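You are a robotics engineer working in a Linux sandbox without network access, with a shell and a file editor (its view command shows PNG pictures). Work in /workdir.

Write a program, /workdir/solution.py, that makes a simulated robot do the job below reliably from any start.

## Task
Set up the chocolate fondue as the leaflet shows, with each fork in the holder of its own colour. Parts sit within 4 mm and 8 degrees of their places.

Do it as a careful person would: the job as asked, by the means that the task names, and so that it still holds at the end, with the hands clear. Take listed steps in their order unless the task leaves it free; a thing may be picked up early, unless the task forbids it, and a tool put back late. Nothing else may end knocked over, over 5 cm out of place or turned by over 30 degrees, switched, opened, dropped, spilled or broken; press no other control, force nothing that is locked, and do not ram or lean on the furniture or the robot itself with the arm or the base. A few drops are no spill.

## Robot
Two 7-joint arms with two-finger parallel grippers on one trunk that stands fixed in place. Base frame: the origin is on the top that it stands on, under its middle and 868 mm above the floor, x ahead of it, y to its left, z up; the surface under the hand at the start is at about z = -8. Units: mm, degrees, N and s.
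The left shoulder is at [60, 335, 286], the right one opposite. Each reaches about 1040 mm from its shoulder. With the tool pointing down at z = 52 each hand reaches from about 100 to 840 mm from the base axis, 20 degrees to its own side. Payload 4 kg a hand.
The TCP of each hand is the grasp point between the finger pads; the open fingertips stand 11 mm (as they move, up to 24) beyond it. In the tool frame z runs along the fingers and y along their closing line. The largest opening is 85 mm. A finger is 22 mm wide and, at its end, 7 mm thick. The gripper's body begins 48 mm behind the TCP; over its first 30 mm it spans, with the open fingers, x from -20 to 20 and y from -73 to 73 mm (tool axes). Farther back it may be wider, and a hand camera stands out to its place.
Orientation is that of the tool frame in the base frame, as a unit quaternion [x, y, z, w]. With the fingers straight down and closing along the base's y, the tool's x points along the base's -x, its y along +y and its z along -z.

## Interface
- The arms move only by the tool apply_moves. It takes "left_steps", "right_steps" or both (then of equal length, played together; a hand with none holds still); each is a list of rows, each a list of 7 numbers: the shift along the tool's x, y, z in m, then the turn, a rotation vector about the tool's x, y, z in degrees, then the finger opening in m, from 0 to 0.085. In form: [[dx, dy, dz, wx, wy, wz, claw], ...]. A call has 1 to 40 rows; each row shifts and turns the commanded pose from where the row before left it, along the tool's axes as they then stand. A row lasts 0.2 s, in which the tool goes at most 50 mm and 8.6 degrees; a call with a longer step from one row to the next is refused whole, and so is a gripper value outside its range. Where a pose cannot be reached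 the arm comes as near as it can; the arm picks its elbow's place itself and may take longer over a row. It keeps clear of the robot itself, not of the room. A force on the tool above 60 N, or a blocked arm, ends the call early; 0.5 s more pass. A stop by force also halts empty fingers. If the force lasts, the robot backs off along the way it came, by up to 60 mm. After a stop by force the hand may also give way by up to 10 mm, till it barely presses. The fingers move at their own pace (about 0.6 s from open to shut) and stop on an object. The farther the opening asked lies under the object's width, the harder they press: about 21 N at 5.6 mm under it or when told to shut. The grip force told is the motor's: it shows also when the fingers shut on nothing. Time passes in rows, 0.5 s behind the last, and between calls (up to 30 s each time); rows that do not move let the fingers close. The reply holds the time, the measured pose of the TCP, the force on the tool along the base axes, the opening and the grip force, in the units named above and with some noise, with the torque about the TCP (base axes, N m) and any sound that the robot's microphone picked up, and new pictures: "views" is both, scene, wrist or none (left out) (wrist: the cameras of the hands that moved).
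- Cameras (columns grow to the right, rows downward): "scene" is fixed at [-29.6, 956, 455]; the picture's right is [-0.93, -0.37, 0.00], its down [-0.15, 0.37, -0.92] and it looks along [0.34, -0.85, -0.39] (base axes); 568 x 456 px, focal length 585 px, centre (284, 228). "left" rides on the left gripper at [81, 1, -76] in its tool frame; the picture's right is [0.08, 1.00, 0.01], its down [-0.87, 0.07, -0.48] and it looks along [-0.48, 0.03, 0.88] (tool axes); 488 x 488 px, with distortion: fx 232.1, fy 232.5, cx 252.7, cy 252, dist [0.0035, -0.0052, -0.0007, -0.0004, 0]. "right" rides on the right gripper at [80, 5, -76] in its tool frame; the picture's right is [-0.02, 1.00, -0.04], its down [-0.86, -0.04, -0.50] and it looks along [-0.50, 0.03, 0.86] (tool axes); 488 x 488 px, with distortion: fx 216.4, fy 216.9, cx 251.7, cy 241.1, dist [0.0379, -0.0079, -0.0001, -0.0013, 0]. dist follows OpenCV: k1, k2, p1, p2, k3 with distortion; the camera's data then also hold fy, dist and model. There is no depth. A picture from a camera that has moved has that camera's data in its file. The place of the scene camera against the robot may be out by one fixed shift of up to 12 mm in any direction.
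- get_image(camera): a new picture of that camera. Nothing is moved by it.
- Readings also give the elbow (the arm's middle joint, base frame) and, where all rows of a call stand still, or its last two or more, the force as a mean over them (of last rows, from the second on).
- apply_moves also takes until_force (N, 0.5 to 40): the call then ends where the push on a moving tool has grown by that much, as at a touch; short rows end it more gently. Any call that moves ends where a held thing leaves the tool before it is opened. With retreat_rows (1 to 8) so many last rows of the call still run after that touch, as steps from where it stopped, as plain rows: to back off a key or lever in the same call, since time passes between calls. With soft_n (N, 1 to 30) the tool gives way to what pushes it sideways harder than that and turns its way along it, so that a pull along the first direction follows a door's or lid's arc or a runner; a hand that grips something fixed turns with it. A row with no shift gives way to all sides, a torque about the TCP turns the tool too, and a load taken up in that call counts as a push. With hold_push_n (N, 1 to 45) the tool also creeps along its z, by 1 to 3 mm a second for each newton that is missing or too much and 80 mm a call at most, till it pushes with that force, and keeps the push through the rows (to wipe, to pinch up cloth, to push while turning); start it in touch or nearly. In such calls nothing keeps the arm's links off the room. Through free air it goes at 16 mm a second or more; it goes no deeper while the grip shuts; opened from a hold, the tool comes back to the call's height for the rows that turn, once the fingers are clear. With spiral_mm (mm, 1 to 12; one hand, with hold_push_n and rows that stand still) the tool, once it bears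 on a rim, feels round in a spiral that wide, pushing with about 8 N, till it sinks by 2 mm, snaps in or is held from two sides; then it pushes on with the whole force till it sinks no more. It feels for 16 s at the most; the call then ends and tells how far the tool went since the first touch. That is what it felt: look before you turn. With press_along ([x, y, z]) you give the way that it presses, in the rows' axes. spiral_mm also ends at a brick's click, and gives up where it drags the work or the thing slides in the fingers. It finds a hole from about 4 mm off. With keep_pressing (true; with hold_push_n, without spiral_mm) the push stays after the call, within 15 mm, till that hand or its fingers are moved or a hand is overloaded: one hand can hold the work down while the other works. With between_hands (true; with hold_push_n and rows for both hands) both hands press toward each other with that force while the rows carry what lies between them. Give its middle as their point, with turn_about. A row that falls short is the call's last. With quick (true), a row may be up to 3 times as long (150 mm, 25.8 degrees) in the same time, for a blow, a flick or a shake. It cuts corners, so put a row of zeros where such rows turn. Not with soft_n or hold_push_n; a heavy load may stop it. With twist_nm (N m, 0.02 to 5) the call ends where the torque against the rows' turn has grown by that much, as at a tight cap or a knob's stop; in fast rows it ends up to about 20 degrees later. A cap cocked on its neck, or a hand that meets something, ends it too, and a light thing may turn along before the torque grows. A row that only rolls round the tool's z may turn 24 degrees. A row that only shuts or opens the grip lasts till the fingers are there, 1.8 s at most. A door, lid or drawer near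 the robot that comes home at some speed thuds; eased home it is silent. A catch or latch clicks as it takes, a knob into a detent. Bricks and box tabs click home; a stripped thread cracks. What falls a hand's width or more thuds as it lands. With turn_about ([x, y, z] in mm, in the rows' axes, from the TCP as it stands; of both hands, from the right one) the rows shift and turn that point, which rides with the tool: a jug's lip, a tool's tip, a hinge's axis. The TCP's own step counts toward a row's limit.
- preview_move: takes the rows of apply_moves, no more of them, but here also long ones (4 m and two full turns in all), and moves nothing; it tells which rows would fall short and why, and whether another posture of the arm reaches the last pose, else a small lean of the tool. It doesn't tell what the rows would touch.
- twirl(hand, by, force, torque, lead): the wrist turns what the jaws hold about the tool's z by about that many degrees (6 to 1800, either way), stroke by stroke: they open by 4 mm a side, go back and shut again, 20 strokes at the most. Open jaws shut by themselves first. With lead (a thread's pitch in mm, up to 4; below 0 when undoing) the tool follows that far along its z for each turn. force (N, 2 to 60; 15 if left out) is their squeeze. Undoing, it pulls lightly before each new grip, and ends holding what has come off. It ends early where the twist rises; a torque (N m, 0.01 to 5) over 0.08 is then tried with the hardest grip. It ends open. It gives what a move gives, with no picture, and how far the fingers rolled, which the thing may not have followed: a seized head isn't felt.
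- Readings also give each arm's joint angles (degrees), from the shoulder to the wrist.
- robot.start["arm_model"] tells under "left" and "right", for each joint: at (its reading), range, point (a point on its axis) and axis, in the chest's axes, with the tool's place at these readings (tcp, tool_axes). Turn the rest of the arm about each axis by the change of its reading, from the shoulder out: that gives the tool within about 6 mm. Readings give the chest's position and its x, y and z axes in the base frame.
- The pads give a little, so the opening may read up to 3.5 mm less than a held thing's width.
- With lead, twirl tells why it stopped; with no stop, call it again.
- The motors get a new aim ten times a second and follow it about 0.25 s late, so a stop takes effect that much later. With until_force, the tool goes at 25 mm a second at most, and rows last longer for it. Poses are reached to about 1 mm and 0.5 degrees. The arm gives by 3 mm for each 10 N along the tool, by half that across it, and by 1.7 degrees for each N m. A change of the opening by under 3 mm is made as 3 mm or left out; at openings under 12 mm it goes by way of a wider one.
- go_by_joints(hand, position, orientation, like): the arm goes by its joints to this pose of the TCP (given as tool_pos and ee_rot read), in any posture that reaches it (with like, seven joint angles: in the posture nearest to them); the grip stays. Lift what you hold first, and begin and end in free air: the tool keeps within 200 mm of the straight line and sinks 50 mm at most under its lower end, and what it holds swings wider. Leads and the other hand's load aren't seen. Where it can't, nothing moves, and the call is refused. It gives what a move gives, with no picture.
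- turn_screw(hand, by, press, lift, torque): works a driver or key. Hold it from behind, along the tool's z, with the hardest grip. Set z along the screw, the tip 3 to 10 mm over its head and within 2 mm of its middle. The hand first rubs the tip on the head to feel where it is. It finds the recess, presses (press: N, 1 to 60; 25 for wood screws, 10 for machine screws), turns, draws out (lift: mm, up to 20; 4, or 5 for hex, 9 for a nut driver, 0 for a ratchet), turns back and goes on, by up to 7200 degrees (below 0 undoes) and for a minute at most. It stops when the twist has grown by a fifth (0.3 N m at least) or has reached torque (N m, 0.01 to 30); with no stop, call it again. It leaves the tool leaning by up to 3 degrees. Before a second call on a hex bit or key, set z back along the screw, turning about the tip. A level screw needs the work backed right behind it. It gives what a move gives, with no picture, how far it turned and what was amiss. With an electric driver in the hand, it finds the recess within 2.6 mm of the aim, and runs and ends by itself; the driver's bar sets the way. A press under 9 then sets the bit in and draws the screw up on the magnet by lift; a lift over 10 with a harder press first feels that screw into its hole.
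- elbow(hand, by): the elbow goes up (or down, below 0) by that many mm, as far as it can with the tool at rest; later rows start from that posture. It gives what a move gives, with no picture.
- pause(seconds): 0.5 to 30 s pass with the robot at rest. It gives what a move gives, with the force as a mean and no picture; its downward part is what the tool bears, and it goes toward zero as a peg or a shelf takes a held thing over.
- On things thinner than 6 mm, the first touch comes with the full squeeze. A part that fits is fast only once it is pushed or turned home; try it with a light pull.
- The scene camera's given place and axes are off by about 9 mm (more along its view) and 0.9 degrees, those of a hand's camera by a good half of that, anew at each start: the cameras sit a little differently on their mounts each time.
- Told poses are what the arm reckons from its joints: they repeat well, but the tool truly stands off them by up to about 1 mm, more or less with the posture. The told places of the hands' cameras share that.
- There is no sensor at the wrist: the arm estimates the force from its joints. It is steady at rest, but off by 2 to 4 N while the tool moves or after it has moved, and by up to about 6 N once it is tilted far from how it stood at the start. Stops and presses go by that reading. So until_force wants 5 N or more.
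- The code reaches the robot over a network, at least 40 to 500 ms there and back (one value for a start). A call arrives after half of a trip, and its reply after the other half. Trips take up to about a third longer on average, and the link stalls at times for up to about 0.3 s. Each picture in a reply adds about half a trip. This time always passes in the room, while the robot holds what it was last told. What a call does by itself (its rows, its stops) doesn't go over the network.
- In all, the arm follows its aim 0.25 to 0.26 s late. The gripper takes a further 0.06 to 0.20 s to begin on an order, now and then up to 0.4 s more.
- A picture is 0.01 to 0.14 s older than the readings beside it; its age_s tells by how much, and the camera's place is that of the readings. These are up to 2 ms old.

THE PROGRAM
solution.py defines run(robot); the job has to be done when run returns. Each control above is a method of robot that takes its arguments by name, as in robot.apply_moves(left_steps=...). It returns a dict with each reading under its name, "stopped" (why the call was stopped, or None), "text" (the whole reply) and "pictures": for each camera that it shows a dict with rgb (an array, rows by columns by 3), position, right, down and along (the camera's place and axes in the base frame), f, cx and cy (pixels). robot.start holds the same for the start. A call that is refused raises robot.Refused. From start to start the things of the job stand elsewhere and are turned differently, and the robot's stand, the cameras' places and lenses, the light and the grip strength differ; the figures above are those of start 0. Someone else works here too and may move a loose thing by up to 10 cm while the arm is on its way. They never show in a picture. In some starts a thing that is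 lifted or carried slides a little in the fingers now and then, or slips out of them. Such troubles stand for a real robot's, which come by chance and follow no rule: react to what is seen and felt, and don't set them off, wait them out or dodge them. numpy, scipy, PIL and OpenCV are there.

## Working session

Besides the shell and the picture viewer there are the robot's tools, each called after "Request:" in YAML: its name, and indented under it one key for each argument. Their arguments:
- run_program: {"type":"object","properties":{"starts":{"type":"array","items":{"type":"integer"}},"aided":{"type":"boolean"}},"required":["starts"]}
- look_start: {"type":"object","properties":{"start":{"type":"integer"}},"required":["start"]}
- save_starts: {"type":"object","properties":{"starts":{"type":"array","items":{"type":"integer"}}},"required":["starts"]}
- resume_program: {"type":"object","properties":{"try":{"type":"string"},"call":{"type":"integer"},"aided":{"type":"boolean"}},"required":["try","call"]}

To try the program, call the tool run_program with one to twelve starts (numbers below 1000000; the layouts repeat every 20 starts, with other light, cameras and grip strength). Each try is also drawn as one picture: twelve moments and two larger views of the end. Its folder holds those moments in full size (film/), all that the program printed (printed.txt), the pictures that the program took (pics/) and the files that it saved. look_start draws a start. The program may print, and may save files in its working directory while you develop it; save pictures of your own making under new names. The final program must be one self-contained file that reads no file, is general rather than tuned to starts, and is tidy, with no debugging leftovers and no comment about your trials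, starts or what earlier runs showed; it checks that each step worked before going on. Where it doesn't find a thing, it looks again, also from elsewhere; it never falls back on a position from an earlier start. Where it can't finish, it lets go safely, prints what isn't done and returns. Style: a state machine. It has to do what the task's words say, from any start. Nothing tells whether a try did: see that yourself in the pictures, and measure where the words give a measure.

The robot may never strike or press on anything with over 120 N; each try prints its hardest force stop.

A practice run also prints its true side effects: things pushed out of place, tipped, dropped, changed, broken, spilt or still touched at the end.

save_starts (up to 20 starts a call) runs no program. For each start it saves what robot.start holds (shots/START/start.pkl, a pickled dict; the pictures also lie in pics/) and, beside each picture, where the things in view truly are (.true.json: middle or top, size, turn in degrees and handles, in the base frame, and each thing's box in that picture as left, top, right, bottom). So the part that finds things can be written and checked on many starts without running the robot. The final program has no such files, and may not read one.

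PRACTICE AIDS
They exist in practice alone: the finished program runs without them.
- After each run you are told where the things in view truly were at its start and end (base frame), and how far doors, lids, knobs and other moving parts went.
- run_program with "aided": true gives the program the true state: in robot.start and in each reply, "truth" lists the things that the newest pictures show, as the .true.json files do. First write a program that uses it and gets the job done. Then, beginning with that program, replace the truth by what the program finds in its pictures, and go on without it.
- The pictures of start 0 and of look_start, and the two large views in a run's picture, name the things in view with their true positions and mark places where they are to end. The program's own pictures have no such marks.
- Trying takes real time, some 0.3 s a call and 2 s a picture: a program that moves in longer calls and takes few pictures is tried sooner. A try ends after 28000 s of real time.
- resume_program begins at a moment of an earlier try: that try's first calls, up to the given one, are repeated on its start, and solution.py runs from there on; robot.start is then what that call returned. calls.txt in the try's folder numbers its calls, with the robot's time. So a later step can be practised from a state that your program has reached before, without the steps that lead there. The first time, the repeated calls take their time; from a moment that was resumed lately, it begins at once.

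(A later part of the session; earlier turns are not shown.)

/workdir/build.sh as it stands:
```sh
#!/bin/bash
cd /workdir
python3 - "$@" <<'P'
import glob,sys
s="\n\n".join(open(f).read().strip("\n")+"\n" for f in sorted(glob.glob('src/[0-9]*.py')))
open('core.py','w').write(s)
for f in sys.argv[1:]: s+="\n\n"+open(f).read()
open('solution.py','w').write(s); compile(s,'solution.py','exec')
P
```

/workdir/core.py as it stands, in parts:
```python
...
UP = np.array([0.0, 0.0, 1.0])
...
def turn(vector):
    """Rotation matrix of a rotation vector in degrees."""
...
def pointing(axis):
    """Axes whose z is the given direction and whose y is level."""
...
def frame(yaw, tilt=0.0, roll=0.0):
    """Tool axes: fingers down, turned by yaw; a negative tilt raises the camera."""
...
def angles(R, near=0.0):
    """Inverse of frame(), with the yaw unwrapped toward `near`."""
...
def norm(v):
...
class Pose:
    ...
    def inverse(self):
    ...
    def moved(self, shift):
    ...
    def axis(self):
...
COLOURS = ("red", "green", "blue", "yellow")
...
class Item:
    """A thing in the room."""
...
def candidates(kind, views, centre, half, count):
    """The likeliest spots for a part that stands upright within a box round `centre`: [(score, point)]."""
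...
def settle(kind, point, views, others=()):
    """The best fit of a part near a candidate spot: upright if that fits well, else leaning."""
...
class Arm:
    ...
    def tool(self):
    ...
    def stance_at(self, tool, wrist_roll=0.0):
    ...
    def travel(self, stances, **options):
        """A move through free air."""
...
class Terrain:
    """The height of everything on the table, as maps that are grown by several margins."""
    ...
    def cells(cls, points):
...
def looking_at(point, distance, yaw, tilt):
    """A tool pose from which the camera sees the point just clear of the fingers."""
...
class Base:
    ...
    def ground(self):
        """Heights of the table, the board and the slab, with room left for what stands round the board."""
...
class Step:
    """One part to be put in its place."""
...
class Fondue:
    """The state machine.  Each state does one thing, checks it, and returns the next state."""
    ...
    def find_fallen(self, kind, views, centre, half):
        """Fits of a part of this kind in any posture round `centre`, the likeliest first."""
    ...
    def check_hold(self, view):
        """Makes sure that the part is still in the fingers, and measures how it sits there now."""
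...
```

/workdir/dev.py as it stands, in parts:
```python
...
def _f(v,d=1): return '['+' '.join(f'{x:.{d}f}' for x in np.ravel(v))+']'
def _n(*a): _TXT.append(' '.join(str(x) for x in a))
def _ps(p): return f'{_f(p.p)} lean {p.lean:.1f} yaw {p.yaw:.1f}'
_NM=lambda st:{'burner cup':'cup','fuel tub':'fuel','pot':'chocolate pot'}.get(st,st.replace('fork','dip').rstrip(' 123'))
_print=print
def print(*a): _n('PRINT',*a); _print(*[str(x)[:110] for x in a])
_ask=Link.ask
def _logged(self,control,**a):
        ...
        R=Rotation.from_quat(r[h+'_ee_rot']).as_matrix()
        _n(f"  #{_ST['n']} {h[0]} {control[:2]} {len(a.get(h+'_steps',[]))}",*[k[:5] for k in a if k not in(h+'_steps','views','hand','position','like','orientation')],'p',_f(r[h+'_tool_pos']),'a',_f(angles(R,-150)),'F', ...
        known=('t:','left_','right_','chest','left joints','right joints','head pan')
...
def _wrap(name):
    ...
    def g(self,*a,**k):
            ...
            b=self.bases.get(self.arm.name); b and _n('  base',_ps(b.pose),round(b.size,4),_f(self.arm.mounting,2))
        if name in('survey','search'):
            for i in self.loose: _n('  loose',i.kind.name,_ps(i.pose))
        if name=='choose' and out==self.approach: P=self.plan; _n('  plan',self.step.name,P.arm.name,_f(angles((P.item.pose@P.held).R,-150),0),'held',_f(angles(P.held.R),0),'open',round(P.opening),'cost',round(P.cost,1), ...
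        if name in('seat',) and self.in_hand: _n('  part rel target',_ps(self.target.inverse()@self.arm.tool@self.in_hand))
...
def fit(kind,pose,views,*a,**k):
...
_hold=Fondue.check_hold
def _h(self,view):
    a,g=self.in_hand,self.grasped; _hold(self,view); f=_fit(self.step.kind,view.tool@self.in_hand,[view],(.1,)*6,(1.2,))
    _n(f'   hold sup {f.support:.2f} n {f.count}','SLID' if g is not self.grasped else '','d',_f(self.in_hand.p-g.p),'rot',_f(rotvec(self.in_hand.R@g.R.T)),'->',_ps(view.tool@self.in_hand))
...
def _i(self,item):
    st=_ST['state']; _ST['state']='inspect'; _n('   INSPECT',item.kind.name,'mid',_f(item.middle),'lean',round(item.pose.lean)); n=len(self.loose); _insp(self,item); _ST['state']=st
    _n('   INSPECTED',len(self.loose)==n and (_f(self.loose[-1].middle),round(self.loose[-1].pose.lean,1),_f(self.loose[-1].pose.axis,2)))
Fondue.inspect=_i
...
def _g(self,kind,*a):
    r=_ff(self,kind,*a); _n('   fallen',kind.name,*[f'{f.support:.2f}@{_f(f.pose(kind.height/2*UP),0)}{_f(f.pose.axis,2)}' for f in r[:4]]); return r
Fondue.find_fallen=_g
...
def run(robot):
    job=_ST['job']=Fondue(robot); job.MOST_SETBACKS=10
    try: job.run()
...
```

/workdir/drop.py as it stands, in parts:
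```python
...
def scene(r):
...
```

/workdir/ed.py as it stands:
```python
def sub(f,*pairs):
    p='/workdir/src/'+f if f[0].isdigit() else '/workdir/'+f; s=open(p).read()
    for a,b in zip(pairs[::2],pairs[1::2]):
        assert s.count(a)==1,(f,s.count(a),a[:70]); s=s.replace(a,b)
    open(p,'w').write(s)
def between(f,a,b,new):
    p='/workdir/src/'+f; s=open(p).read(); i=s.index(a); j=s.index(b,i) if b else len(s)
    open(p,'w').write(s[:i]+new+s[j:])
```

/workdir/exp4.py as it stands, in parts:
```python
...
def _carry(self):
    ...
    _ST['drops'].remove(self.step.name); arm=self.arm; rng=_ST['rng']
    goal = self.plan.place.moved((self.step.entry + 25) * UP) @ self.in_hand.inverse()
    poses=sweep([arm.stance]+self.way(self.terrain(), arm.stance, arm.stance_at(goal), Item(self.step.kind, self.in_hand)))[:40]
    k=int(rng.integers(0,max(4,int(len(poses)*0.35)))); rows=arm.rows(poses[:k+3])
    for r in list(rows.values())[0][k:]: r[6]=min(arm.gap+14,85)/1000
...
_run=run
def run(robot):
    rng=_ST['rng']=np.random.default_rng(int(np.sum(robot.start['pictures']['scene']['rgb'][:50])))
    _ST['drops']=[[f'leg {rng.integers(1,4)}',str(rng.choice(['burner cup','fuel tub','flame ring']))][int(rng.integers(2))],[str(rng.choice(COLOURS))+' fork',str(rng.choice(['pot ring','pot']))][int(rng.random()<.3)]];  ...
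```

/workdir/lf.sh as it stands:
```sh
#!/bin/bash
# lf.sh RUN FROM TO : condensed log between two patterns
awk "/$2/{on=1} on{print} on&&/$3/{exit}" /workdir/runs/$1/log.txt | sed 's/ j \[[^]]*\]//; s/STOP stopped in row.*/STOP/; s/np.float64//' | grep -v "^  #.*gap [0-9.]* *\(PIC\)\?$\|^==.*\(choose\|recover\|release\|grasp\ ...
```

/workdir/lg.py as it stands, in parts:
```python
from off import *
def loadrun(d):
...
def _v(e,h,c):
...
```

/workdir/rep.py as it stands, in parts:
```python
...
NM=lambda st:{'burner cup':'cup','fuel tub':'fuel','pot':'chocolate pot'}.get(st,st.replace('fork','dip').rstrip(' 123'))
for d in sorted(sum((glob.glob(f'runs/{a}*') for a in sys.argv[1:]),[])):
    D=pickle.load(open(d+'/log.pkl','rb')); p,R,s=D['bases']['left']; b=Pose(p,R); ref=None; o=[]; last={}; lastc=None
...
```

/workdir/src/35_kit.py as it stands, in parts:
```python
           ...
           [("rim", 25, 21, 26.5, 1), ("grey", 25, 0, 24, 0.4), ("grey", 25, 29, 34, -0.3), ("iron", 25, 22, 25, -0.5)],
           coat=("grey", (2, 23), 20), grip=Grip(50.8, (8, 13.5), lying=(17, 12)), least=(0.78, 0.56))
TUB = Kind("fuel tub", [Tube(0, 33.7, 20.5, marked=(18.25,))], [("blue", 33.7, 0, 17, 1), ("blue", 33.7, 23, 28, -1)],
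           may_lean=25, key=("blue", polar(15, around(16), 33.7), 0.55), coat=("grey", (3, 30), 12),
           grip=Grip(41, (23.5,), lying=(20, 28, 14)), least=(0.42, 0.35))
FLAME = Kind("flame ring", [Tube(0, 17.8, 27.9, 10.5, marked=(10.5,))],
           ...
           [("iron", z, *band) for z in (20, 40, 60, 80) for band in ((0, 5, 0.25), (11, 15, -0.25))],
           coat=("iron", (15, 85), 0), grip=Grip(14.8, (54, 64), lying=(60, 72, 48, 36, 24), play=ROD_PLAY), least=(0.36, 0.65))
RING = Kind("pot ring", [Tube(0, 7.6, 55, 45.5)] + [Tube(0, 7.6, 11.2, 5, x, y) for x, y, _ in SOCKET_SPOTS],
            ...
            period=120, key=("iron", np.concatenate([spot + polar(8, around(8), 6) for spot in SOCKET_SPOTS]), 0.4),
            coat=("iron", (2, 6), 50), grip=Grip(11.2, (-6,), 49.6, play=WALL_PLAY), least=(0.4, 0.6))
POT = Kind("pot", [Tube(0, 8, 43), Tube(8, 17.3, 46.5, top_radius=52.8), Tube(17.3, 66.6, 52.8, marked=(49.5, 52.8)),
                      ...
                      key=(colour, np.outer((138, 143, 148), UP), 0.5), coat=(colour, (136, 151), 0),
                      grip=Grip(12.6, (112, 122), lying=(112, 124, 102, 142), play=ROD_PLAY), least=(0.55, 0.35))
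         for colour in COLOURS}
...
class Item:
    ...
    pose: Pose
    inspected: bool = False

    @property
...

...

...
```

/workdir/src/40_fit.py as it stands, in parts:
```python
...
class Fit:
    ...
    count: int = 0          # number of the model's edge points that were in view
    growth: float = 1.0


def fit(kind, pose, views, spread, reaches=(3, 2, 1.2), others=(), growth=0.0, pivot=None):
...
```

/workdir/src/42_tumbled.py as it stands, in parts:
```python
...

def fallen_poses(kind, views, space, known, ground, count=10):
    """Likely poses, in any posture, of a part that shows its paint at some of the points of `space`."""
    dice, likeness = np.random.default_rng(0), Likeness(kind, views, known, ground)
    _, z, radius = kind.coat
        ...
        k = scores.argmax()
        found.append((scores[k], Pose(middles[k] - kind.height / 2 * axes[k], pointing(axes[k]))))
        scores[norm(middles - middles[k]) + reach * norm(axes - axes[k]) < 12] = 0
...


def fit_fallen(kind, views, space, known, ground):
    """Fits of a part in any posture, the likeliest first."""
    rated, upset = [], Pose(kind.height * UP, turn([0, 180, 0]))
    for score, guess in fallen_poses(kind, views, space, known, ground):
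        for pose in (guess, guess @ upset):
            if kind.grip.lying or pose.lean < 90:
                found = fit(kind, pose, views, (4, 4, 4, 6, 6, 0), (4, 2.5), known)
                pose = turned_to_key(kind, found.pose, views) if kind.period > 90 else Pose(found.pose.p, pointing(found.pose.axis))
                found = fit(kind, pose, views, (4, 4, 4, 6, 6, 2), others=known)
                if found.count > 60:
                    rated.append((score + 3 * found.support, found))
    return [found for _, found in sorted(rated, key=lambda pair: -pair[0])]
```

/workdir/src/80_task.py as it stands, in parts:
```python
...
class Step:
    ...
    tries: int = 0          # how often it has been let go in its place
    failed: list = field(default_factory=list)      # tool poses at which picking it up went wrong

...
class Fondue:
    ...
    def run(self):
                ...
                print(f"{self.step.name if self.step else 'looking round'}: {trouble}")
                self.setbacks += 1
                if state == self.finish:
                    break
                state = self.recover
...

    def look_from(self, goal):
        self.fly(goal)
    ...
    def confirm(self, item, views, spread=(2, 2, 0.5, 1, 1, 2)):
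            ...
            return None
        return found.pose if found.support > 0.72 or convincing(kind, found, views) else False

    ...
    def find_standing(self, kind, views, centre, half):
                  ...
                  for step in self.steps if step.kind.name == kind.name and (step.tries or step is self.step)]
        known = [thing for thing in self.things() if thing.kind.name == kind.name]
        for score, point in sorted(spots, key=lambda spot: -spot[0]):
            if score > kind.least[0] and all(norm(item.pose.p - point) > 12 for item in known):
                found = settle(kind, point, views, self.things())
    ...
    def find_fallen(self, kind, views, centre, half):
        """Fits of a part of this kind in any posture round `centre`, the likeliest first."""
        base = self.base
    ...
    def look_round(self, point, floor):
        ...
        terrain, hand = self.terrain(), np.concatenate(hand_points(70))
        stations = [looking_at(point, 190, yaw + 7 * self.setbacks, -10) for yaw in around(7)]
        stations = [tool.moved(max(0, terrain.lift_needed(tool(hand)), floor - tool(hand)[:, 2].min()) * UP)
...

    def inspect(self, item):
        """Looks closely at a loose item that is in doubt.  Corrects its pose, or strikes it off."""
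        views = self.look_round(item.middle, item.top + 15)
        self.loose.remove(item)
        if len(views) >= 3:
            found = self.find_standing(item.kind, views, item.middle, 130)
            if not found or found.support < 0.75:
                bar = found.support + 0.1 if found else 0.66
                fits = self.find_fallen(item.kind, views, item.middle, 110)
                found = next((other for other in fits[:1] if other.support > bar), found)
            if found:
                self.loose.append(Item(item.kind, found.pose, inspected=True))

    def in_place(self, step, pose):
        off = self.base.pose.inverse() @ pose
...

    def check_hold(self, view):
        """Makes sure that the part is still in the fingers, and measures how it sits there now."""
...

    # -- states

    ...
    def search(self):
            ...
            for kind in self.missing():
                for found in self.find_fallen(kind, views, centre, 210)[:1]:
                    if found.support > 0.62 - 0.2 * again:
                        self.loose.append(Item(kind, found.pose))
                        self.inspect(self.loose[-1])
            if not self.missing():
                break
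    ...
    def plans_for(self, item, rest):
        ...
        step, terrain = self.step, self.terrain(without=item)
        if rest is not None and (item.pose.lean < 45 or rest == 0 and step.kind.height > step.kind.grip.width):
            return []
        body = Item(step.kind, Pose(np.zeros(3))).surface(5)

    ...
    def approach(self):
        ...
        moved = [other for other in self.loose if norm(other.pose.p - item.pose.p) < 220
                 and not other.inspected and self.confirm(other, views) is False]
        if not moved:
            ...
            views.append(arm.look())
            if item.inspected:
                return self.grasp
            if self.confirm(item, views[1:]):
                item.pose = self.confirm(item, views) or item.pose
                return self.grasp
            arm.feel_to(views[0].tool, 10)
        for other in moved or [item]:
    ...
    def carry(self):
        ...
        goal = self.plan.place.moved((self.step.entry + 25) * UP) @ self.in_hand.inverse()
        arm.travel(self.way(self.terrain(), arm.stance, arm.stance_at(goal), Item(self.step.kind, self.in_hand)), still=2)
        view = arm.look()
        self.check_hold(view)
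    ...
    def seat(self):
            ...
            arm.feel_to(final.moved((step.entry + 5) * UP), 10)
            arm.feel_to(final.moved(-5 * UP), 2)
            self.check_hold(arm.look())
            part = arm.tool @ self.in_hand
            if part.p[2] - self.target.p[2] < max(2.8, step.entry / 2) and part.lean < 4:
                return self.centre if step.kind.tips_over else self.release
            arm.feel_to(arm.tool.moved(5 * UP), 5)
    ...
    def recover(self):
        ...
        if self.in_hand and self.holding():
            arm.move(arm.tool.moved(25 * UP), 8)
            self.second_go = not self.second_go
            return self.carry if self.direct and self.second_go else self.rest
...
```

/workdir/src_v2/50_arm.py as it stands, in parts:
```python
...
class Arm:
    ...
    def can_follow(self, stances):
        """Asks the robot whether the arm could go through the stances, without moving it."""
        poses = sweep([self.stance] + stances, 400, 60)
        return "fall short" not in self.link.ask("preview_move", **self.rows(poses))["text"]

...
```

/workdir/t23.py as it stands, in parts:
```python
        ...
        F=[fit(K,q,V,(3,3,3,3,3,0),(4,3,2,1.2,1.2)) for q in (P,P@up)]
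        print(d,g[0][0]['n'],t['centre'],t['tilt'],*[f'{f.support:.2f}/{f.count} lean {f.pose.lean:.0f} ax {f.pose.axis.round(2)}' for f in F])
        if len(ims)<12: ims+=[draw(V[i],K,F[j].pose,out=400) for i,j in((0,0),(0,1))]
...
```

```bash
cd /workdir; export OMP_NUM_THREADS=1; (python3 t6.py 0123 > o1.txt &) ; python3 t6.py 4569 > o2.txt; sleep 20; cat o1.txt o2.txt | sed 's/([^)]*)//g; s/0\././g'; grep -A1 "^pot$" o2.txt | grep -o ",[-0-9]*)" | tr -d '\n'
```

```text
burner cup
0:.91/.44 1:.81/.41 2:.77/.41 3:.81/.21 4:.87/.32 5:.85/.33 6:.77/.35 7:.84/.30 8:.84/.46 9:.87/.37 10:.81/.40 11:.85/.47 12:.86/.54 13:.82/.27 14:.81/.23 15:.76/.34 16:.83/.35 17:.85/.32 18:.86/.38 19:.86/.41 11
fuel tub
0:.90/.25 1:.84/.23 2:.87/.25 3:.77/.16 4:.74/.27 5:.77/.17 6:.80/.25 7:.80/.31 8:.86/.23 9:.83/.28 10:.87/.21 11:.92/.25 12:.90/.29 13:.89/.17 14:.67/.24 15:.71/.22 16:.81/.18 17:.66/.21 18:.84/.28 19:.71/.30 12
flame ring
0:.89/.33 1:.91/.27 2:.90/.29 3:.90/.18 4:.88/.20 5:.89/.25 6:.85/.26 7:.92/.20 8:.89/.19 9:.89/.23 10:.84/.16 11:.91/.23 12:.91/.22 13:.91/.22 14:.85/.18 15:.88/.19 16:.89/.31 17:.89/.23 18:.90/.31 19:.86/.23 12
leg
0:.65/.21 1:.76/.21 2:.76/.29 3:.75/.31 4:.78/.25 5:.83/.23 6:.71/.31 7:.83/.16 8:.81/.22 9:.82/.21 10:.62/.27 11:.84/.26 12:.66/.26 13:.68/.14 14:.79/.24 15:.63/.24 16:.78/.25 17:.73/.31 18:.72/.18 19:.72/.28 15
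pot ring
0:.94/.20 1:.94/.18 2:.95/.15 3:.94/.19 4:.92/.19 5:.93/.19 6:.93/.18 7:.94/.19 8:.94/.19 9:.94/.20 10:.92/.14 11:.94/.18 12:.88/.25 13:.91/.16 14:.93/.18 15:.95/.18 16:.93/.19 17:.93/.19 18:.92/.15 19:.92/.17 13
pot
0:.88/.27 1:.88/.19 2:.75/.17 3:.76/.17 4:.85/.17 5:.91/.29 6:.92/.19 7:.89/.30 8:.82/.28 9:.88/.16 10:.84/.19 11:.89/.18 12:.92/.26 13:.84/.24 14:.87/.17 15:.74/.14 16:.90/.22 17:.87/.23 18:.77/.21 19:.84/.20 28
red fork
0:.89/.22 1:.86/.37 2:.88/.20 3:.87/.21 4:.93/.27 5:.89/.39 6:.89/.49 7:.86/.16 8:.85/.28 9:.89/.26 10:.81/.24 11:.88/.31 12:.89/.26 13:.85/.27 14:.89/.42 15:.85/.12 16:.89/.16 17:.88/.38 18:.90/.23 19:.85/.30 15
yellow fork
0:.83/.28 1:.86/.33 2:.85/.90 3:.88/.31 4:.78/.29 5:.80/.16 6:.83/.33 7:.83/.33 8:.83/.06 9:.82/.32 10:.84/.76 11:.75/.40 12:.88/.31 13:.87/.94 14:.90/.26 15:.86/.10 16:.79/.30 17:.82/.30 18:.88/.18 19:.84/.73 14
,1),0),0),-0),1),0),1),-0),-0),0),0),0),-0),0),-0),1),1),-0),-1),0)
```

```bash
cd /workdir && python3 - <<'E'
from ed import *
sub('35_kit.py','least=(0.78, 0.56)','least=(0.78, 0.58)','least=(0.42, 0.35)','least=(0.42, 0.4)','least=(0.36, 0.65)','least=(0.36, 0.48)','least=(0.4, 0.6)','least=(0.4, 0.55)','least=(0.55, 0.35)','least=(0.55, 0.4)')
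E
./build.sh dev.py; cat > t24.py <<'E'
"""replay check_hold"""
from lg import *
import sys,glob,core
K={'burner cup':CUP,'fuel tub':TUB,'flame ring':FLAME,'leg':LEG,'pot ring':RING,'pot':POT,**{k.name:k for k in FORKS.values()}}
NM=lambda st:{'burner cup':'cup','fuel tub':'fuel','pot':'chocolate pot'}.get(st,st.replace('fork','dip').rstrip(' 123'))
class R: start={}
job=Fondue(R); job.holding=lambda:True; S={}
for d in sorted(sum((glob.glob(f'runs/{a}*') for a in sys.argv[1:]),[])):
    L,b,s=loadrun(d[5:]); ref=None
    for n,step,state,h,e,mk in L:
        if state not in('grasp','lift','carry','seat') or not e['in_hand'] or e[h+'_finger_gap']<2: continue
        k=K[step.rstrip(' 123')].scaled(s); job.step=Step(step,k,0,0); v=mk(); mid=k.height/2*UP
        T=[t for t in e['truth'] if NM(step) in t['name'] and 'centre' in t and norm(v.tool.p-t['centre'])<90]
        t=min(T,key=lambda t:norm(v.tool(Pose(*e['in_hand'])(mid))-t['centre']),default=None); c=t and v.tool.inverse()(t['centre'])
        if state=='grasp': job.in_hand=job.grasped=g0=Pose(*e['in_hand']); ref=c; cnt=0
        cnt+=1
        if cnt>5: continue
        g=job.grasped; job.check_hold(v); f=fit(k,v.tool@job.in_hand,[v],(.1,)*6,(1.2,)); S.setdefault(k.name.split()[-1] if 'fork' in k.name else k.name,[]).append(f.support)
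        true=c-ref if t and ref is not None else np.zeros(3); est=job.in_hand(mid)-g0(mid)
        if norm(est-true)>3.5 or g is not job.grasped: print(d[5:],n,step,state,'tilt',angles(v.tool.R)[1].round(),'SLID'*(g is not job.grasped),f'{f.support:.2f}/{f.count}','est',est.round(),'true',true.round() if t else None)
for k,x in S.items(): print(k,np.percentile(x,[2,10,50]).round(2))
E
export OMP_NUM_THREADS=1; (python3 t24.py 014 > o1.txt 2>&1 &) ; python3 t24.py 016 017 > o2.txt 2>&1; sleep 5; cat o1.txt o2.txt
```

```text
014_start13 148 leg 1 lift tilt 0.0 SLID 0.84/50 est [ 0. -0. 18.] true [ 0.  1. 17.]
014_start14 147 leg 1 seat tilt -5.0 SLID 0.71/35 est [-1. -0. 12.] true [-2.  0.  1.]
014_start14 160 leg 2 grasp tilt -0.0 SLID 0.74/42 est [-0.  0.  5.] true [0. 0. 0.]
014_start14 162 leg 2 lift tilt -0.0  0.67/42 est [-0. -0.  5.] true [-0. -0.  0.]
014_start14 164 leg 2 carry tilt 1.0  0.48/42 est [-0. -0.  5.] true [1. 0. 1.]
014_start14 168 leg 2 seat tilt 1.0  0.65/40 est [-0.  0.  5.] true [0. 1. 1.]
014_start3 105 fuel tub seat tilt 0.0  0.65/55 est [ 2. -0. -2.] true [-1. -1.  0.]
014_start5 168 leg 2 seat tilt -4.0 SLID 0.65/34 est [-0. -0.  2.] true [0. 1. 0.]
014_start7 163 leg 2 lift tilt -10.0 SLID 0.83/36 est [-0.  0.  4.] true [ 1.  0. -0.]
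014_start7 165 leg 2 carry tilt -9.0  0.61/36 est [-0. -0.  4.] true [ 1. -0. -0.]
014_start7 169 leg 2 seat tilt -9.0  0.59/37 est [-1. -0.  4.] true [ 0. -1. -1.]
014_start9 168 leg 2 seat tilt -0.0 SLID 0.75/56 est [-0. -0. 19.] true [-1.  1.  0.]
burner cup [0.74 0.76 0.84]
fuel tub [0.67 0.77 0.86]
flame ring [0.64 0.71 0.84]
leg [0.5  0.59 0.73]
pot ring [0.83 0.87 0.95]
pot [0.55 0.63 0.74]
fork [0.55 0.73 0.87]
016_start10 188 leg 1 seat tilt -0.0 SLID 0.81/53 est [-0.  0.  8.] true [ 0. -0. -0.]
016_start10 230 leg 3 seat tilt 0.0 SLID 0.70/56 est [-0.  0. 12.] true [-2.  0. -0.]
017_start23 241 pot ring carry tilt -11.0 SLID 0.86/120 est [ 1. -0.  3.] true [0. 1. 2.]
017_start33 392 green fork carry tilt -60.0 SLID 0.55/40 est [-5.  0.  3.] true [-0. -1. -1.]
017_start33 395 green fork seat tilt -60.0  0.36/39 est [-5.  0.  3.] true [ 1. -1. -0.]
017_start33 451 green fork lift tilt 22.0 SLID 0.70/53 est [ 1. -0.  2.] true [-0. -0.  0.]
017_start33 458 green fork seat tilt -61.0 SLID 0.91/22 est [-25.  -0.  17.] true [-0. -2. -2.]
017_start35 196 leg 2 lift tilt 0.0 SLID 0.73/48 est [ 0.  0. 18.] true [-1.  1. 20.]
017_start36 317 yellow fork carry tilt -15.0 SLID 0.95/22 est [-3.  0. 12.] true [0. 0. 1.]
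017_start36 321 yellow fork seat tilt -15.0  0.67/24 est [-3. -0. 12.] true [ 1. -0. -1.]
017_start36 469 blue fork grasp tilt -17.0 SLID 0.68/63 est [-11.  -0.  35.] true [0. 0. 0.]
017_start36 471 blue fork lift tilt -17.0  0.70/61 est [-11.   0.  35.] true [ 1. -0. -1.]
017_start37 138 fuel tub seat tilt -2.0 SLID 0.72/60 est [0. 0. 4.] true [-0.  0.  4.]
017_start38 298 pot lift tilt -14.0 SLID 0.81/133 est [-0. -0.  1.] true [-0.  0.  2.]
017_start38 378 yellow fork lift tilt -19.0 SLID 0.86/22 est [-4. -0. 11.] true [-0.  0.  0.]
017_start39 317 leg 3 seat tilt -60.0 SLID 0.77/13 est [-26.  -0.  15.] true [ 0.  0. -1.]
017_start39 491 yellow fork grasp tilt -0.0 SLID 0.81/36 est [-0. -0.  3.] true [0. 0. 0.]
burner cup [0.62 0.74 0.86]
fuel tub [0.66 0.72 0.91]
flame ring [0.7  0.76 0.85]
leg [0.44 0.54 0.7 ]
pot ring [0.84 0.86 0.92]
pot [0.54 0.59 0.69]
fork [0.4  0.55 0.82]
```

```bash
cd /workdir && cat t18.py | cut -c1-260; export OMP_NUM_THREADS=1; (python3 t18.py 20 22 25 > o1.txt 2>&1 &) ; python3 t18.py 27 28 30 > o2.txt 2>&1; sleep 15; cat o1.txt o2.txt | cut -c1-150 | head -70; for f in runs/01[467]*/log.txt; do awk '/^== .* seat/{on=1;n=0;s=0;st=$2" "$3} on&&/STOP/{s++} on&&/hold sup/{n++} on&&/part rel/{if(n>1||s==0) print FILENAME,st,n,s; on=0}' $f; done
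```

```text
from drop import *
import sys,time
KINDS=[(CUP,'cup'),(TUB,'fuel'),(FLAME,'flame'),(LEG,'leg'),(RING,'pot ring'),(POT,'chocolate pot')]+[(FORKS[c],c+' dip') for c in COLOURS]
Z={'left':330,'middle':0,'right':-300}
for r in map(int,sys.argv[2:]):
  V,b,s,T=scene(r); zb=b.p[2]-18.2*s; known=[Item(Kind("h",BASE.tubes[:4]).scaled(s),b)]; B=Base.__new__(Base); B.pose,B.size=b,s; G=B.ground(); G=np.where(G>b.p[2]+1,zb-12,G)
  zone=lambda t:min(Z,key=lambda z:abs(b.p[1]+Z[z]-t['centre'][1]))
  for kind,name in KINDS:
    for t in T:
      if name in t['name'] and t['tilt']<=8: K=kind.scaled(s); known.append(Item(K,settle(K,candidates(K,V[zone(t)],np.r_[(potc(t) if kind is POT else t['centre'])[:2],t['foot_top_z'][0]],(15,15),1)[0][1],V[zone(t)]).pose))
  for kind,name in [KINDS[int(i)] for i in sys.argv[1]]:
    K=kind.scaled(s); TT=[t for t in T if name in t['name']]
    for z in [zone(t) for t in TT if t['tilt']>8]:
      t0=time.time()
      sp=np.concatenate([grid(Pose(np.array([300,b.p[1]+Z[z],zb+h])),190,220,4).reshape(-1,3) for h in range(-8,75,5)])
      sp=sp[sp[:,2]>B.ground()[Terrain.cells(sp)]]
      o=[]; best=None
      for sc,p in fallen_poses(K,V[z],sp,known,G):
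        f=fit(K,p,V[z],(4,4,4,6,6,0),others=known)
        if K.period>90: f=fit(K,turned_to_key(K,f.pose,V[z]),V[z],(4,4,4,6,6,3),others=known)
        c=f.pose(K.height/2*UP); t=min(TT,key=lambda t:norm(c-t['centre']))
        o.append(f"{sc:.2f}/{f.support:.2f}(d{norm(c-(potc(t) if kind is POT else t['centre'])):.0f} l{f.pose.lean-t['tilt']:.0f})")
        if best is None or sc+2*f.support>best[0]: best=sc+2*f.support,f,len(o)-1
      known.append(Item(K,best[1].pose))
      print(r,name[:5],z[0],[t['tilt'] for t in TT],o.pop(best[2]),'|',' '.join(o[:1]),flush=True)
  pickle.dump(known,open(f'known{r}.pkl','wb'))
25 flame m [90] 1.38/0.66(d1 l0) | 1.28/0.61(d1 l-0)
28 green m [95] 1.63/0.68(d1 l-1) | 1.71/0.63(d12 l8)
30 green m [91] 1.58/0.61(d4 l-4) | 1.56/0.47(d17 l15)
runs/014_start4/log.txt red fork 0 0
runs/014_start5/log.txt green fork 0 0
runs/014_start9/log.txt pot ring 0 0
runs/014_start9/log.txt red fork 0 0
runs/016_start11/log.txt flame ring 2 5
runs/017_start23/log.txt leg 1 1 0
runs/017_start23/log.txt pot ring 1 0
runs/017_start23/log.txt red fork 1 0
runs/017_start32/log.txt yellow fork 1 0
runs/017_start33/log.txt red fork 1 0
runs/017_start33/log.txt green fork 1 0
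runs/017_start33/log.txt blue fork 1 0
runs/017_start35/log.txt burner cup 2 4
runs/017_start35/log.txt pot seat 1 0
runs/017_start36/log.txt blue fork 1 0
runs/017_start36/log.txt blue fork 1 0
runs/017_start37/log.txt flame ring 2 4
runs/017_start37/log.txt blue fork 3 5
runs/017_start39/log.txt yellow fork 1 0
```

```bash
cd /workdir && cat > t25.py <<'E'
from t20 import *
from drop import *
KINDS=[(CUP,'cup'),(TUB,'fuel'),(FLAME,'flame'),(LEG,'leg'),(RING,'pot ring'),(POT,'chocolate pot')]+[(FORKS[c],c+' dip') for c in COLOURS]
Z=Fondue.ZONES
for r in map(int,sys.argv[1:]):
  V,b,s,T=scene(r); job,b,s=mkjob(0,b,s); zone=lambda t:min(Z,key=lambda z:abs(b.p[1]+Z[z]-t['centre'][1])); o=[]
  for kind,name in KINDS:
    for t in T:
      if name in t['name'] and t['tilt']<=8: K=kind.scaled(s); job.loose.append(Item(K,settle(K,candidates(K,V[zone(t)],np.r_[(potc(t) if kind is POT else t['centre'])[:2],t['foot_top_z'][0]],(15,15),1)[0][1],V[zone(t)]).pose))
  for kind,name in KINDS:
    K=kind.scaled(s); TT=[t for t in T if name in t['name']]
    for z in [zone(t) for t in TT if t['tilt']>8]:
      F=job.find_fallen(K,V[z],np.array([320,b.p[1]+Z[z],0]),210)
      if not F: o.append(name[:4]+':-'); continue
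      f=F[0]; c=f.pose(K.height/2*UP); t=min(TT,key=lambda t:norm(c-t['centre'])); d=norm(c-(potc(t) if kind is POT else t['centre']))
      riv=max([g.support for g in F if g.pose.axis@f.pose.axis<-.9],default=0); far=max([g.support for g in F if norm(g.pose(K.height/2*UP)-c)>40],default=0)
      if d<10: job.loose.append(Item(K,f.pose))
      o.append(f"{name[:4]}{t['tilt']}{z[0]}:{f.support:.2f}/r{riv:.2f}/f{far:.2f}"+(f"(BAD d{d:.0f} l{f.pose.lean:.0f})" if d>5 or abs(f.pose.lean-t['tilt'])>6 else ''))
  print(r,' '.join(o).replace('0.','.'),flush=True)
E
export OMP_NUM_THREADS=1; (python3 t25.py 20 22 25 > o1.txt 2>&1 &) ; time python3 t25.py 27 28 30 > o2.txt 2>&1; sleep 45; cat o1.txt o2.txt
```

```text
20 fuel90l:.81/r.79/f.00 leg99m:.63/r.59/f.56(BAD d3 l79) leg90m:.55/r.52/f.00 pot 9l:.88/r.00/f.00(BAD d9 l8) red 94r:.87/r.45/f.50 gree94r:.84/r.43/f.54 blue89r:.77/r.42/f.00 yell80l:.71/r.34/f.45
22 fuel90l:.60/r.58/f.00 leg90m:.68/r.56/f.62 leg106m:.61/r.61/f.00(BAD d1 l77) leg77m:.64/r.62/f.00 pot 22l:.90/r.00/f.00(BAD d8 l22) red 108m:.81/r.36/f.32 gree99m:.67/r.40/f.43 blue89m:.71/r.32/f.42 yell97m:.44/r.30/f.00(BAD d52 l135)
25 fuel90l:.87/r.87/f.00 flam90m:.66/r.61/f.00 leg9m:.44/r.42/f.00(BAD d72 l120) leg9m:.44/r.42/f.00(BAD d72 l120) leg9m:.44/r.42/f.00(BAD d72 l120) pot 10l:.90/r.00/f.00(BAD d9 l10) choc11r:.89/r.00/f.00 gree95r:.88/r.51/f.43 blue88r:.48/r.31/f.00(BAD d74 l155) yell89r:.71/r.44/f.46
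27 cup30m:.73/r.63/f.00 leg88m:.45/r.39/f.00(BAD d94 l58) leg88m:.45/r.39/f.00(BAD d94 l58) leg88m:.45/r.39/f.00(BAD d94 l58) pot 18l:.87/r.00/f.00(BAD d9 l18) choc20m:.75/r.00/f.00(BAD d7 l21) red 89m:.35/r.28/f.00(BAD d108 l160) gree89m:.69/r.44/f.55 blue89m:.51/r.44/f.31
28 cup162m:.84/r.63/f.00 fuel180l:.81/r.71/f.00 leg90m:.65/r.61/f.00 red 88r:.63/r.44/f.49 gree95m:.67/r.49/f.53 blue91r:.58/r.43/f.52(BAD d11 l102)
30 leg90m:.56/r.52/f.54 leg81m:.54/r.51/f.51 red 87m:.62/r.39/f.46 gree91m:.61/r.38/f.37 blue89m:.58/r.29/f.39
real	2m15.692s
user	2m12.756s
sys	0m2.135s
```

```bash
cd /workdir && cp -r src src_v3 && python3 - <<'E'
from ed import *
sub('42_tumbled.py','''def fallen_poses(kind, views, space, known, ground, count=10):''','''def fallen_poses(likeness, space, count=8):''',
'''dice, likeness = np.random.default_rng(0), Likeness(kind, views, known, ground)''','''dice, kind = np.random.default_rng(0), likeness.kind''',
'''found.append((scores[k], Pose(middles[k] - kind.height / 2 * axes[k], pointing(axes[k]))))''','''found.append(Pose(middles[k] - kind.height / 2 * axes[k], pointing(axes[k])))''')
between('42_tumbled.py','def fit_fallen',None,'''def fit_fallen(kind, views, space, known, ground):
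    """The likeliest fit of a part in any posture."""
    likeness, rated = Likeness(kind, views, known, ground), [(0.0, Fit(Pose(np.zeros(3))))]
    guesses = fallen_poses(likeness, space)
    for pose in guesses + [guess @ Pose(kind.height * UP, turn([0, 180, 0])) for guess in guesses]:
        if kind.grip.lying or pose.lean < 90:
            pose = fit(kind, pose, views, (4, 4, 4, 6, 6, 0), (4, 2.5), known).pose
            pose = turned_to_key(kind, pose, views) if kind.period > 90 else Pose(pose.p, pointing(pose.axis))
            found = fit(kind, pose, views, (4, 4, 4, 6, 6, 2), others=known)
            if found.count > 60:
                score = likeness(found.pose([kind.height / 2 * UP]), found.pose.axis[None])[0]
                rated.append((found.support + score / 3, found))
    top, best = max(rated, key=lambda pair: pair[0])
    reversed_ratings = [rating for rating, found in rated if found.pose.axis @ best.pose.axis < -0.5]
    return replace(best, lead=top - max(reversed_ratings, default=0))
''')
sub('40_fit.py','''    growth: float = 1.0
''','''    growth: float = 1.0
    lead: float = 1.0       # by how much it beats the fit of the part turned end for end
''')
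sub('35_kit.py','''    inspected: bool = False
''','''    inspections: int = 0    # how often it has been looked at from close by
    vague: bool = False     # whether it is seen too poorly to tell its ends apart
''')
sub('50_arm.py','''        poses = sweep([self.stance] + stances, 400, 60)
        return''','''        if min(map(self.ease, sweep(stances))) < -15:
            return False
        poses = sweep([self.stance] + stances, 400, 60)
        return''','''"""Asks the robot whether the arm could go through the stances, without moving it."""''','''"""Whether the arm could go through the stances.  Nothing is moved."""''')
T='80_task.py'
sub(T,'''    failed: list''','''    rests: int = 0          # how often it has been set down on the way
    failed: list''',
'''return found.pose if found.support > 0.72 or convincing(kind, found, views) else False''','''if kind.period > 120 and len(views) > 2:
            found.pose = turned_to_key(kind, found.pose, views)
        return found.pose if convincing(kind, found, views) else False''',
'''        known = [thing for thing in self.things() if thing.kind.name == kind.name]
''','''        known, ground = [thing for thing in self.things() if thing.kind.name == kind.name], base.ground()
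''',
'''            if score > kind.least[0] and all(norm(item.pose.p - point) > 12 for item in known):''','''            buried = point[2] < ground[Terrain.cells(point[None])][0] - 14
            if score > kind.least[0] and not buried and all(norm(item.pose.p - point) > 12 for item in known):''',
'''"""Fits of a part of this kind in any posture round `centre`, the likeliest first."""''','''"""The likeliest fit of a part of this kind in any posture round `centre`."""''',
'looking_at(point, 190, yaw + 7 * self.setbacks, -10)','looking_at(point, 170, yaw + 7 * self.setbacks, 12)')
between(T,'    def inspect(self','    def in_place','''    def inspect(self, item):
        """Looks closely at a loose item that is in doubt.  Corrects its pose, or strikes it off."""
        views = self.look_round(item.middle, item.top + 15)
        self.loose.remove(item)
        if len(views) >= 3:
            found = self.find_standing(item.kind, views, item.middle, 130)
            if not found or found.support < 0.7:
                fallen = self.find_fallen(item.kind, views, item.middle, 110)
                found = fallen if fallen.support > (found.support + 0.1 if found else 0.48) else found
            if found:
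                vague = found.pose.lean > 45 and found.lead < (0.03 if found.support > 0.75 else 0.12)
                self.loose.append(Item(item.kind, found.pose, item.inspections + 1, vague))

''')
between(T,'    def check_hold','    # -- states','''    def check_hold(self, view, slide=0.0):
        """Makes sure that the part is still in the fingers, and measures how it sits there now.

        `slide` is how far it may have slid down in them.
        """
        if not self.holding():
            raise Trouble("it slipped out of the fingers")
        kind, tool = self.step.kind, view.tool
        found = fit(kind, tool @ self.grasped, [view], kind.grip.play, pivot=tool)
        if slide:
            slid = fit(kind, (tool @ self.in_hand).moved(-slide * UP), [view], kind.grip.play, pivot=tool)
            if slid.support > max(found.support + 0.12, kind.least[1]) and slid.count > 25:
                found, self.grasped = slid, tool.inverse() @ slid.pose
        if found.support >= kind.least[1]:
            self.in_hand = tool.inverse() @ found.pose

''')
sub(T,'''                for found in self.find_fallen(kind, views, centre, 210)[:1]:
                    if found.support > 0.62 - 0.2 * again:
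                        self.loose.append(Item(kind, found.pose))
                        self.inspect(self.loose[-1])
''','''                found = self.find_fallen(kind, views, centre, 210)
                if found.support > 0.47 - 0.17 * again:
                    self.loose.append(Item(kind, found.pose))
                    self.inspect(self.loose[-1])
''',
'''        if rest is not None and (item.pose.lean < 45 or rest == 0 and step.kind.height > step.kind.grip.width):
            return []
''','''        slender, vague = step.kind.height > step.kind.grip.width, item.vague and step.rests < 2
        if {None: vague, 0: vague or slender or item.pose.lean < 45, 90: item.pose.lean < 45}[rest]:
            return []
''',
'and not other.inspected and','and not other.inspections and',
'''            if item.inspected:
                return self.grasp
            if self.confirm(item, views[1:]):
                item.pose = self.confirm(item, views) or item.pose
                return self.grasp
''','''            if self.confirm(item, views[1:]) or item.inspections > 1:
                item.pose = item.pose.lean < 45 and self.confirm(item, views) or item.pose
                return self.grasp
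''',
'''        self.setbacks += 1
        self.set_down(''','''        self.setbacks += 1
        self.step.rests += 1
        self.set_down(''',
'(self.step.entry + 25) * UP','(self.step.entry + 32) * UP',
'''            arm.feel_to(final.moved(-5 * UP), 2)
            self.check_hold(arm.look())
            part = arm.tool @ self.in_hand
            if part.p[2] - self.target.p[2] < max(2.8, step.entry / 2) and part.lean < 4:
''','''            if arm.feel_to(final.moved(-9 * UP), 2) < 3:
                raise Trouble("it met no seat")
            short = arm.tool.p[2] - final.p[2]
            self.check_hold(arm.look(), short if short > 2.5 else 0)
            part = arm.tool @ self.in_hand
            if part.p[2] - self.target.p[2] < max(2.8, step.entry / 2) and part.lean < 4:
''',
'''            arm.move(arm.tool.moved(25 * UP), 8)
''','''            arm.feel_to(arm.tool.moved(25 * UP), 8)
''')
sub('dev.py','''*[f'{f.support:.2f}@{_f(f.pose(kind.height/2*UP),0)}{_f(f.pose.axis,2)}' for f in r[:4]]''','''f'{r.support:.2f} lead {r.lead:.3f} @{_f(r.pose(kind.height/2*UP),1)} lean {r.pose.lean:.1f} {_f(r.pose.axis,2)}\'''',
'def _h(self,view):','def _h(self,view,*x):','_hold(self,view);','_hold(self,view,*x);',
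"round(self.loose[-1].pose.lean,1),","round(float(self.loose[-1].pose.lean),1),'VAGUE'*int(self.loose[-1].vague),",
"if name in('survey','search'):","if name in('survey',):",
"_n('  plan',self.step.name,","_n('  plan' if self.direct else '  plan REST',self.step.name,")
sub('exp4.py','entry + 25','entry + 32')
E
grep -n "feel_to(home" -B6 -A4 src/80_task.py; cat t9.py | cut -c1-220
```

```text
421-
422-    def set_down(self, pose):
423-        """Puts the carried part down by touch."""
424-        arm = self.arm
425-        home = pose @ self.in_hand.inverse()
426-        arm.travel(self.way(self.terrain(), arm.stance, arm.stance_at(home.moved(55 * UP)), Item(self.step.kind, self.in_hand)))
427:        arm.feel_to(home.moved(-4 * UP), 3)
428-        self.loose.append(Item(self.step.kind, pose))
429-        self.let_go(self.loose[-1])
430-
431-    def let_go(self, item):
from off import *
import time,sys
F=pickle.load(open('fits.pkl','rb')); FX=pickle.load(open('fx.pkl','rb'))
class L: reply=None
names=[(CUP,'cup','left'),(TUB,'fuel','left'),(FLAME,'flame','left'),(LEG,'leg','left'),(RING,'pot ring','left'),(POT,'chocolate pot','right')]+[(FORKS[c],c+' dip','right') for c in COLOURS]
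for s in range(20):
    b=Base.__new__(Base); b.pose,b.size=BASES[s,'left']
    loose=[Item(k.scaled(b.size),f.pose) for k,n,h in names for f in F[s,n]]; placed=[]
    b.holders=dict(red=HOLDER_SPOTS[1],yellow=HOLDER_SPOTS[0],green=HOLDER_SPOTS[2],blue=HOLDER_SPOTS[3]); o=[]; t0=time.time()
    for st in leaflet_steps(b):
        it=[i for i in loose if i.kind.name==st.kind.name][0]
        loose=[i for i in loose if i is not it]
        if st.kind.name in (CUP.name,TUB.name,FLAME.name,RING.name) or len(sys.argv)>1:
          T=Terrain(b.ground(),[Item(BASE.scaled(b.size),b.pose),FX[s][0],Item(BOARD_FITTINGS.scaled(b.size),b.pose.moved(-18.2*b.size*UP))]+loose+placed); q=[]
          for h in ('left','right'):
            arm=Arm(L,h)
            P=plan_grasps(arm,it,T,[b.pose@Pose(st.spot,spin(y)) for y in np.arange(0,360,st.kind.period or 15)],[])
            p=min(P,key=lambda p:p.cost,default=None)
            q.append(f'{p.cost:.0f}({angles(p.held.R)[1]:.0f})' if p else '--')
          o.append(st.name[:4]+' '+'/'.join(q))
        placed.append(Item(it.kind,b.pose@Pose(st.spot)))
    print(s,'  '.join(o),f'{time.time()-t0:.0f}s',flush=True)
```

```bash
cd /workdir && python3 - <<'E'
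from ed import *
sub('80_task.py','''        arm.travel(self.way(self.terrain(), arm.stance, arm.stance_at(home.moved(55 * UP)), Item(self.step.kind, self.in_hand)))
        arm.feel_to(home.moved(-4 * UP), 3)
''','''        self.bring(home.moved(75 * UP))
        arm.feel_to(home.moved(-9 * UP), 3)
''','''        arm.travel(self.way(self.terrain(), arm.stance, arm.stance_at(goal), Item(self.step.kind, self.in_hand)), still=2)
''','''        self.bring(goal)
''','''    def look_from(self, goal):''','''    def bring(self, goal):
        """Flies with the part in the fingers."""
        arm, load = self.arm, Item(self.step.kind, self.in_hand)
        arm.travel(self.way(self.terrain(), arm.stance, arm.stance_at(goal), load), still=2)

    def look_from(self, goal):''')
E
./build.sh dev.py; cat > t26.py <<'E'
"""plan feasibility on the 20 layouts"""
from t20 import *
F=pickle.load(open('fits.pkl','rb')); FX=pickle.load(open('fx.pkl','rb'))
names=[(CUP,'cup'),(TUB,'fuel'),(FLAME,'flame'),(LEG,'leg'),(RING,'pot ring'),(POT,'chocolate pot')]+[(FORKS[c],c+' dip') for c in COLOURS]
Arm.stance=property(lambda a:a.stance_at(Pose(np.array([340,130+230*a.side,370.]),frame(-165 if a.side>0 else -140))))
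for s in map(int,sys.argv[1:]):
    job,b,k=mkjob(s); job.glass=[FX[s][0]]; job.loose=[Item(K.scaled(k),f.pose) for K,n in names for f in F[s,n]]; o=[]
    job.link.ask=lambda *a,**k:{'text':''}; job.take_over=lambda arm:setattr(job,'arm',arm)
    for st in job.steps:
        job.choose(); P=job.plan; e=min(map(P.arm.ease,sweep(job.rehearsal())))
        o.append(f"{P.arm.name[0]}{P.cost:.0f}/{angles((P.item.pose@P.held).R)[1]:.0f}"+(f'(e{e:.0f})' if e<5 else '')); job.loose.remove(P.item); st.placed=Item(st.kind,P.place)
    print(s,' '.join(o).replace('/-0','').replace('/0',''),flush=True)
E
export OMP_NUM_THREADS=1; (python3 t26.py 0 1 2 3 4 5 6 7 8 9 > o1.txt 2>&1 &) ; time python3 t26.py 10 11 12 13 14 15 16 17 18 19 > o2.txt 2>&1; sleep 10; cat o1.txt o2.txt
```

```text
Traceback (most recent call last):
  File "/workdir/t26.py", line 10, in <module>
    job.choose(); P=job.plan; e=min(map(P.arm.ease,sweep(job.rehearsal())))
    ~~~~~~~~~~^^
  File "/workdir/core.py", line 1588, in choose
    if self.arm.can_follow(self.rehearsal()):
       ~~~~~~~~~~~~~~~~~~~^^^^^^^^^^^^^^^^^^
  File "/workdir/core.py", line 925, in can_follow
    return "fall short" not in self.link.ask("preview_move", **self.rows(poses))["text"]
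                                                               ~~~~~~~~~^^^^^^^
  File "/workdir/core.py", line 917, in rows
    steps = [a.inverse() @ b for a, b in zip([self.tool] + poses, poses)]
                                              ^^^^^^^^^
  File "/workdir/core.py", line 880, in tool
    return Pose(self.reading("tool_pos"), Rotation.from_quat(self.reading("ee_rot")).as_matrix())
                ~~~~~~~~~~~~^^^^^^^^^^^^
  File "/workdir/core.py", line 876, in reading
    return np.array(self.link.reply[f"{self.name}_{key}"], float)
                    ~~~~~~~~~~~~~~~^^^^^^^^^^^^^^^^^^^^^^
KeyError: 'right_tool_pos'
Traceback (most recent call last):
  File "/workdir/t26.py", line 10, in <module>
    job.choose(); P=job.plan; e=min(map(P.arm.ease,sweep(job.rehearsal())))
    ~~~~~~~~~~^^
  File "/workdir/core.py", line 1588, in choose
    if self.arm.can_follow(self.rehearsal()):
       ~~~~~~~~~~~~~~~~~~~^^^^^^^^^^^^^^^^^^
  File "/workdir/core.py", line 925, in can_follow
    return "fall short" not in self.link.ask("preview_move", **self.rows(poses))["text"]
                                                               ~~~~~~~~~^^^^^^^
  File "/workdir/core.py", line 917, in rows
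    steps = [a.inverse() @ b for a, b in zip([self.tool] + poses, poses)]
                                              ^^^^^^^^^
  File "/workdir/core.py", line 880, in tool
    return Pose(self.reading("tool_pos"), Rotation.from_quat(self.reading("ee_rot")).as_matrix())
                ~~~~~~~~~~~~^^^^^^^^^^^^
  File "/workdir/core.py", line 876, in reading
    return np.array(self.link.reply[f"{self.name}_{key}"], float)
                    ~~~~~~~~~~~~~~~^^^^^^^^^^^^^^^^^^^^^^
KeyError: 'right_tool_pos'
real	0m1.415s
user	0m1.336s
sys	0m0.060s
```

```bash
cd /workdir && sed -i 's/^for s in map/Arm.rows=lambda *a:{}\nfor s in map/' t26.py; export OMP_NUM_THREADS=1; (python3 t26.py 0 1 2 3 4 5 6 7 8 9 > o1.txt 2>&1 &) ; time python3 t26.py 10 11 12 13 14 15 16 17 18 19 > o2.txt 2>&1; sleep 10; tail -n 12 o1.txt o2.txt
```

```text
==> o1.txt <==
0 r15/6 r16/-30 r14/-25 r9 r9/-5 r9 r12/-15 r9/1 r9/-5 r11/-15 r11 r11/-10
1 r14/-1 l41/5(e3) r15/-10(e-8) r9 r9/-5 r9 r14/-20 r9/-10 r9/-5 r10/-10 r11 r11/-10
2 r14/-6(e0) l13/-10 l17/20 l9/5 l9/5 l12/15 l11/-10 l9/5(e1) l9 l9/5(e-5) l11 l11
3 r10/1 r9/1 r21/-30(e-5) r9 r10 r9 r11/-10 r9/-5 r10/-10 r12/-15 r10/-5 r12/10
4 r12/10 r9/-5 r11/-10 r9/-5 r9 r9 r10/-5 r9 r11/-10 r9/-5 r11/-5 r10/5
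5 r12/6 r11/-15 r10/-1 r9 r10/-5 r9 r10/-5 r10/-10 l9 l17/-25(e-9) l10 l10/-5(e-4)
6 r10 r9 r13/-20 r10 r9/5 r9 r10/-5 r9/-11 r11/-10 r15/-20 r10/5 l10
7 r11/5 r10/-10 r14/-25 r9/-5 r10/-10 r9 r11/-15 r9 r9 r11/-15 r11 r10/5
8 l13/10 r9/-5 r31/-40 r9/-5 r9 r9 r10 r9/-5 r10/-10 r9/-5 r10/-5 r10/5
9 r10/-1 r10 r11/-10 r9 r10 r9 r10 r9/-1 r9/-5 r9/-5 r10/-5 r10/5

==> o2.txt <==
10 r11/-11(e5) r10/-5 r12/-10 r9/-1 r9/-5 r9 r10/-5 r9/-6 r12/-10 r10/-10 r11/-10 r12/10
11 l11/-9 l23/-14(e5) l14/15 l9 l9 l9/-5 l11/-5 l11/-20 l9 l21/-25(e5) l10 l10/-10
12 r12/1 r10 r11/-10 r9 r9/-5 r9 r10 r9 r9 r9/-5 r10 r10/-5
13 r10/-5 l25/1(e4) r10 r9 r9 r9/-5 r12/-15 r9/-1 r9 r10/-10 r10 r10/-5
14 r11/5 r10 r11/-10 r9/-5 r10 r9/-1 r10 r9/5 l11/10 r15/-15 r13/-10 r17/20
15 r11/4 r11(e-1) r15/-25 r9/1(e5) r10 r9 r17/15(e3) r9 r9 r10/-10 r10 r10/-5
16 r10/-5 r14/-25 r14/-25 r9 r9/-5 r9 r11/5 r9 r9/-5 r11/-15 r11 r11/-10
17 l15/16 r10/-5 l13/10 l10/5 l9 l10/-10 l12/-10 l9 l9 l9(e-2) l10 l10/-3
18 r11/-10 r9 r10/-1 r9 r9 r9 r10/-5 r9/-11 r12/-15 r12/-15 r12/-10 r13/-15
19 r18/-21(e3) r12/5 r16/-30 r9 r9 r9 r10 r9 r9/-5 r10/-10 r11 r10/-10
real	4m12.421s
user	4m7.513s
sys	0m3.119s
```

```bash
cd /workdir && python3 - <<'E'
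import re
s=open('exp4.py').read()
i=s.index("    _ST['drops']=")
s=s[:i]+"""    _ST['drops']=[f'leg {k}' for k in rng.permutation([1,2,3])[:2]]+[str(c)+' fork' for c in rng.permutation(COLOURS)[:2]]; _ST['most']=17; _run(robot)\n"""
s=s.replace("k=int(rng.integers(0,max(4,int(len(poses)*0.35))))","k0=next(i for i,p in enumerate(poses) if norm((p.p-arm.tool.p)[:2])>2); k=max(k0-2,0)+int(rng.integers(0,4))")
open('exp4.py','w').write(s)
from ed import *
sub('dev.py','job.MOST_SETBACKS=10',"job.MOST_SETBACKS=_ST.get('most',10)")
sub('dev.py',"def print(*a): _n('PRINT',*a); _print(*[str(x)[:110] for x in a])","def print(*a): _n('PRINT',*a); 'test drop' in a[0] or _print(*[str(x)[:70] for x in a])")
E
./build.sh dev.py exp4.py
```

```text
(no output)
```

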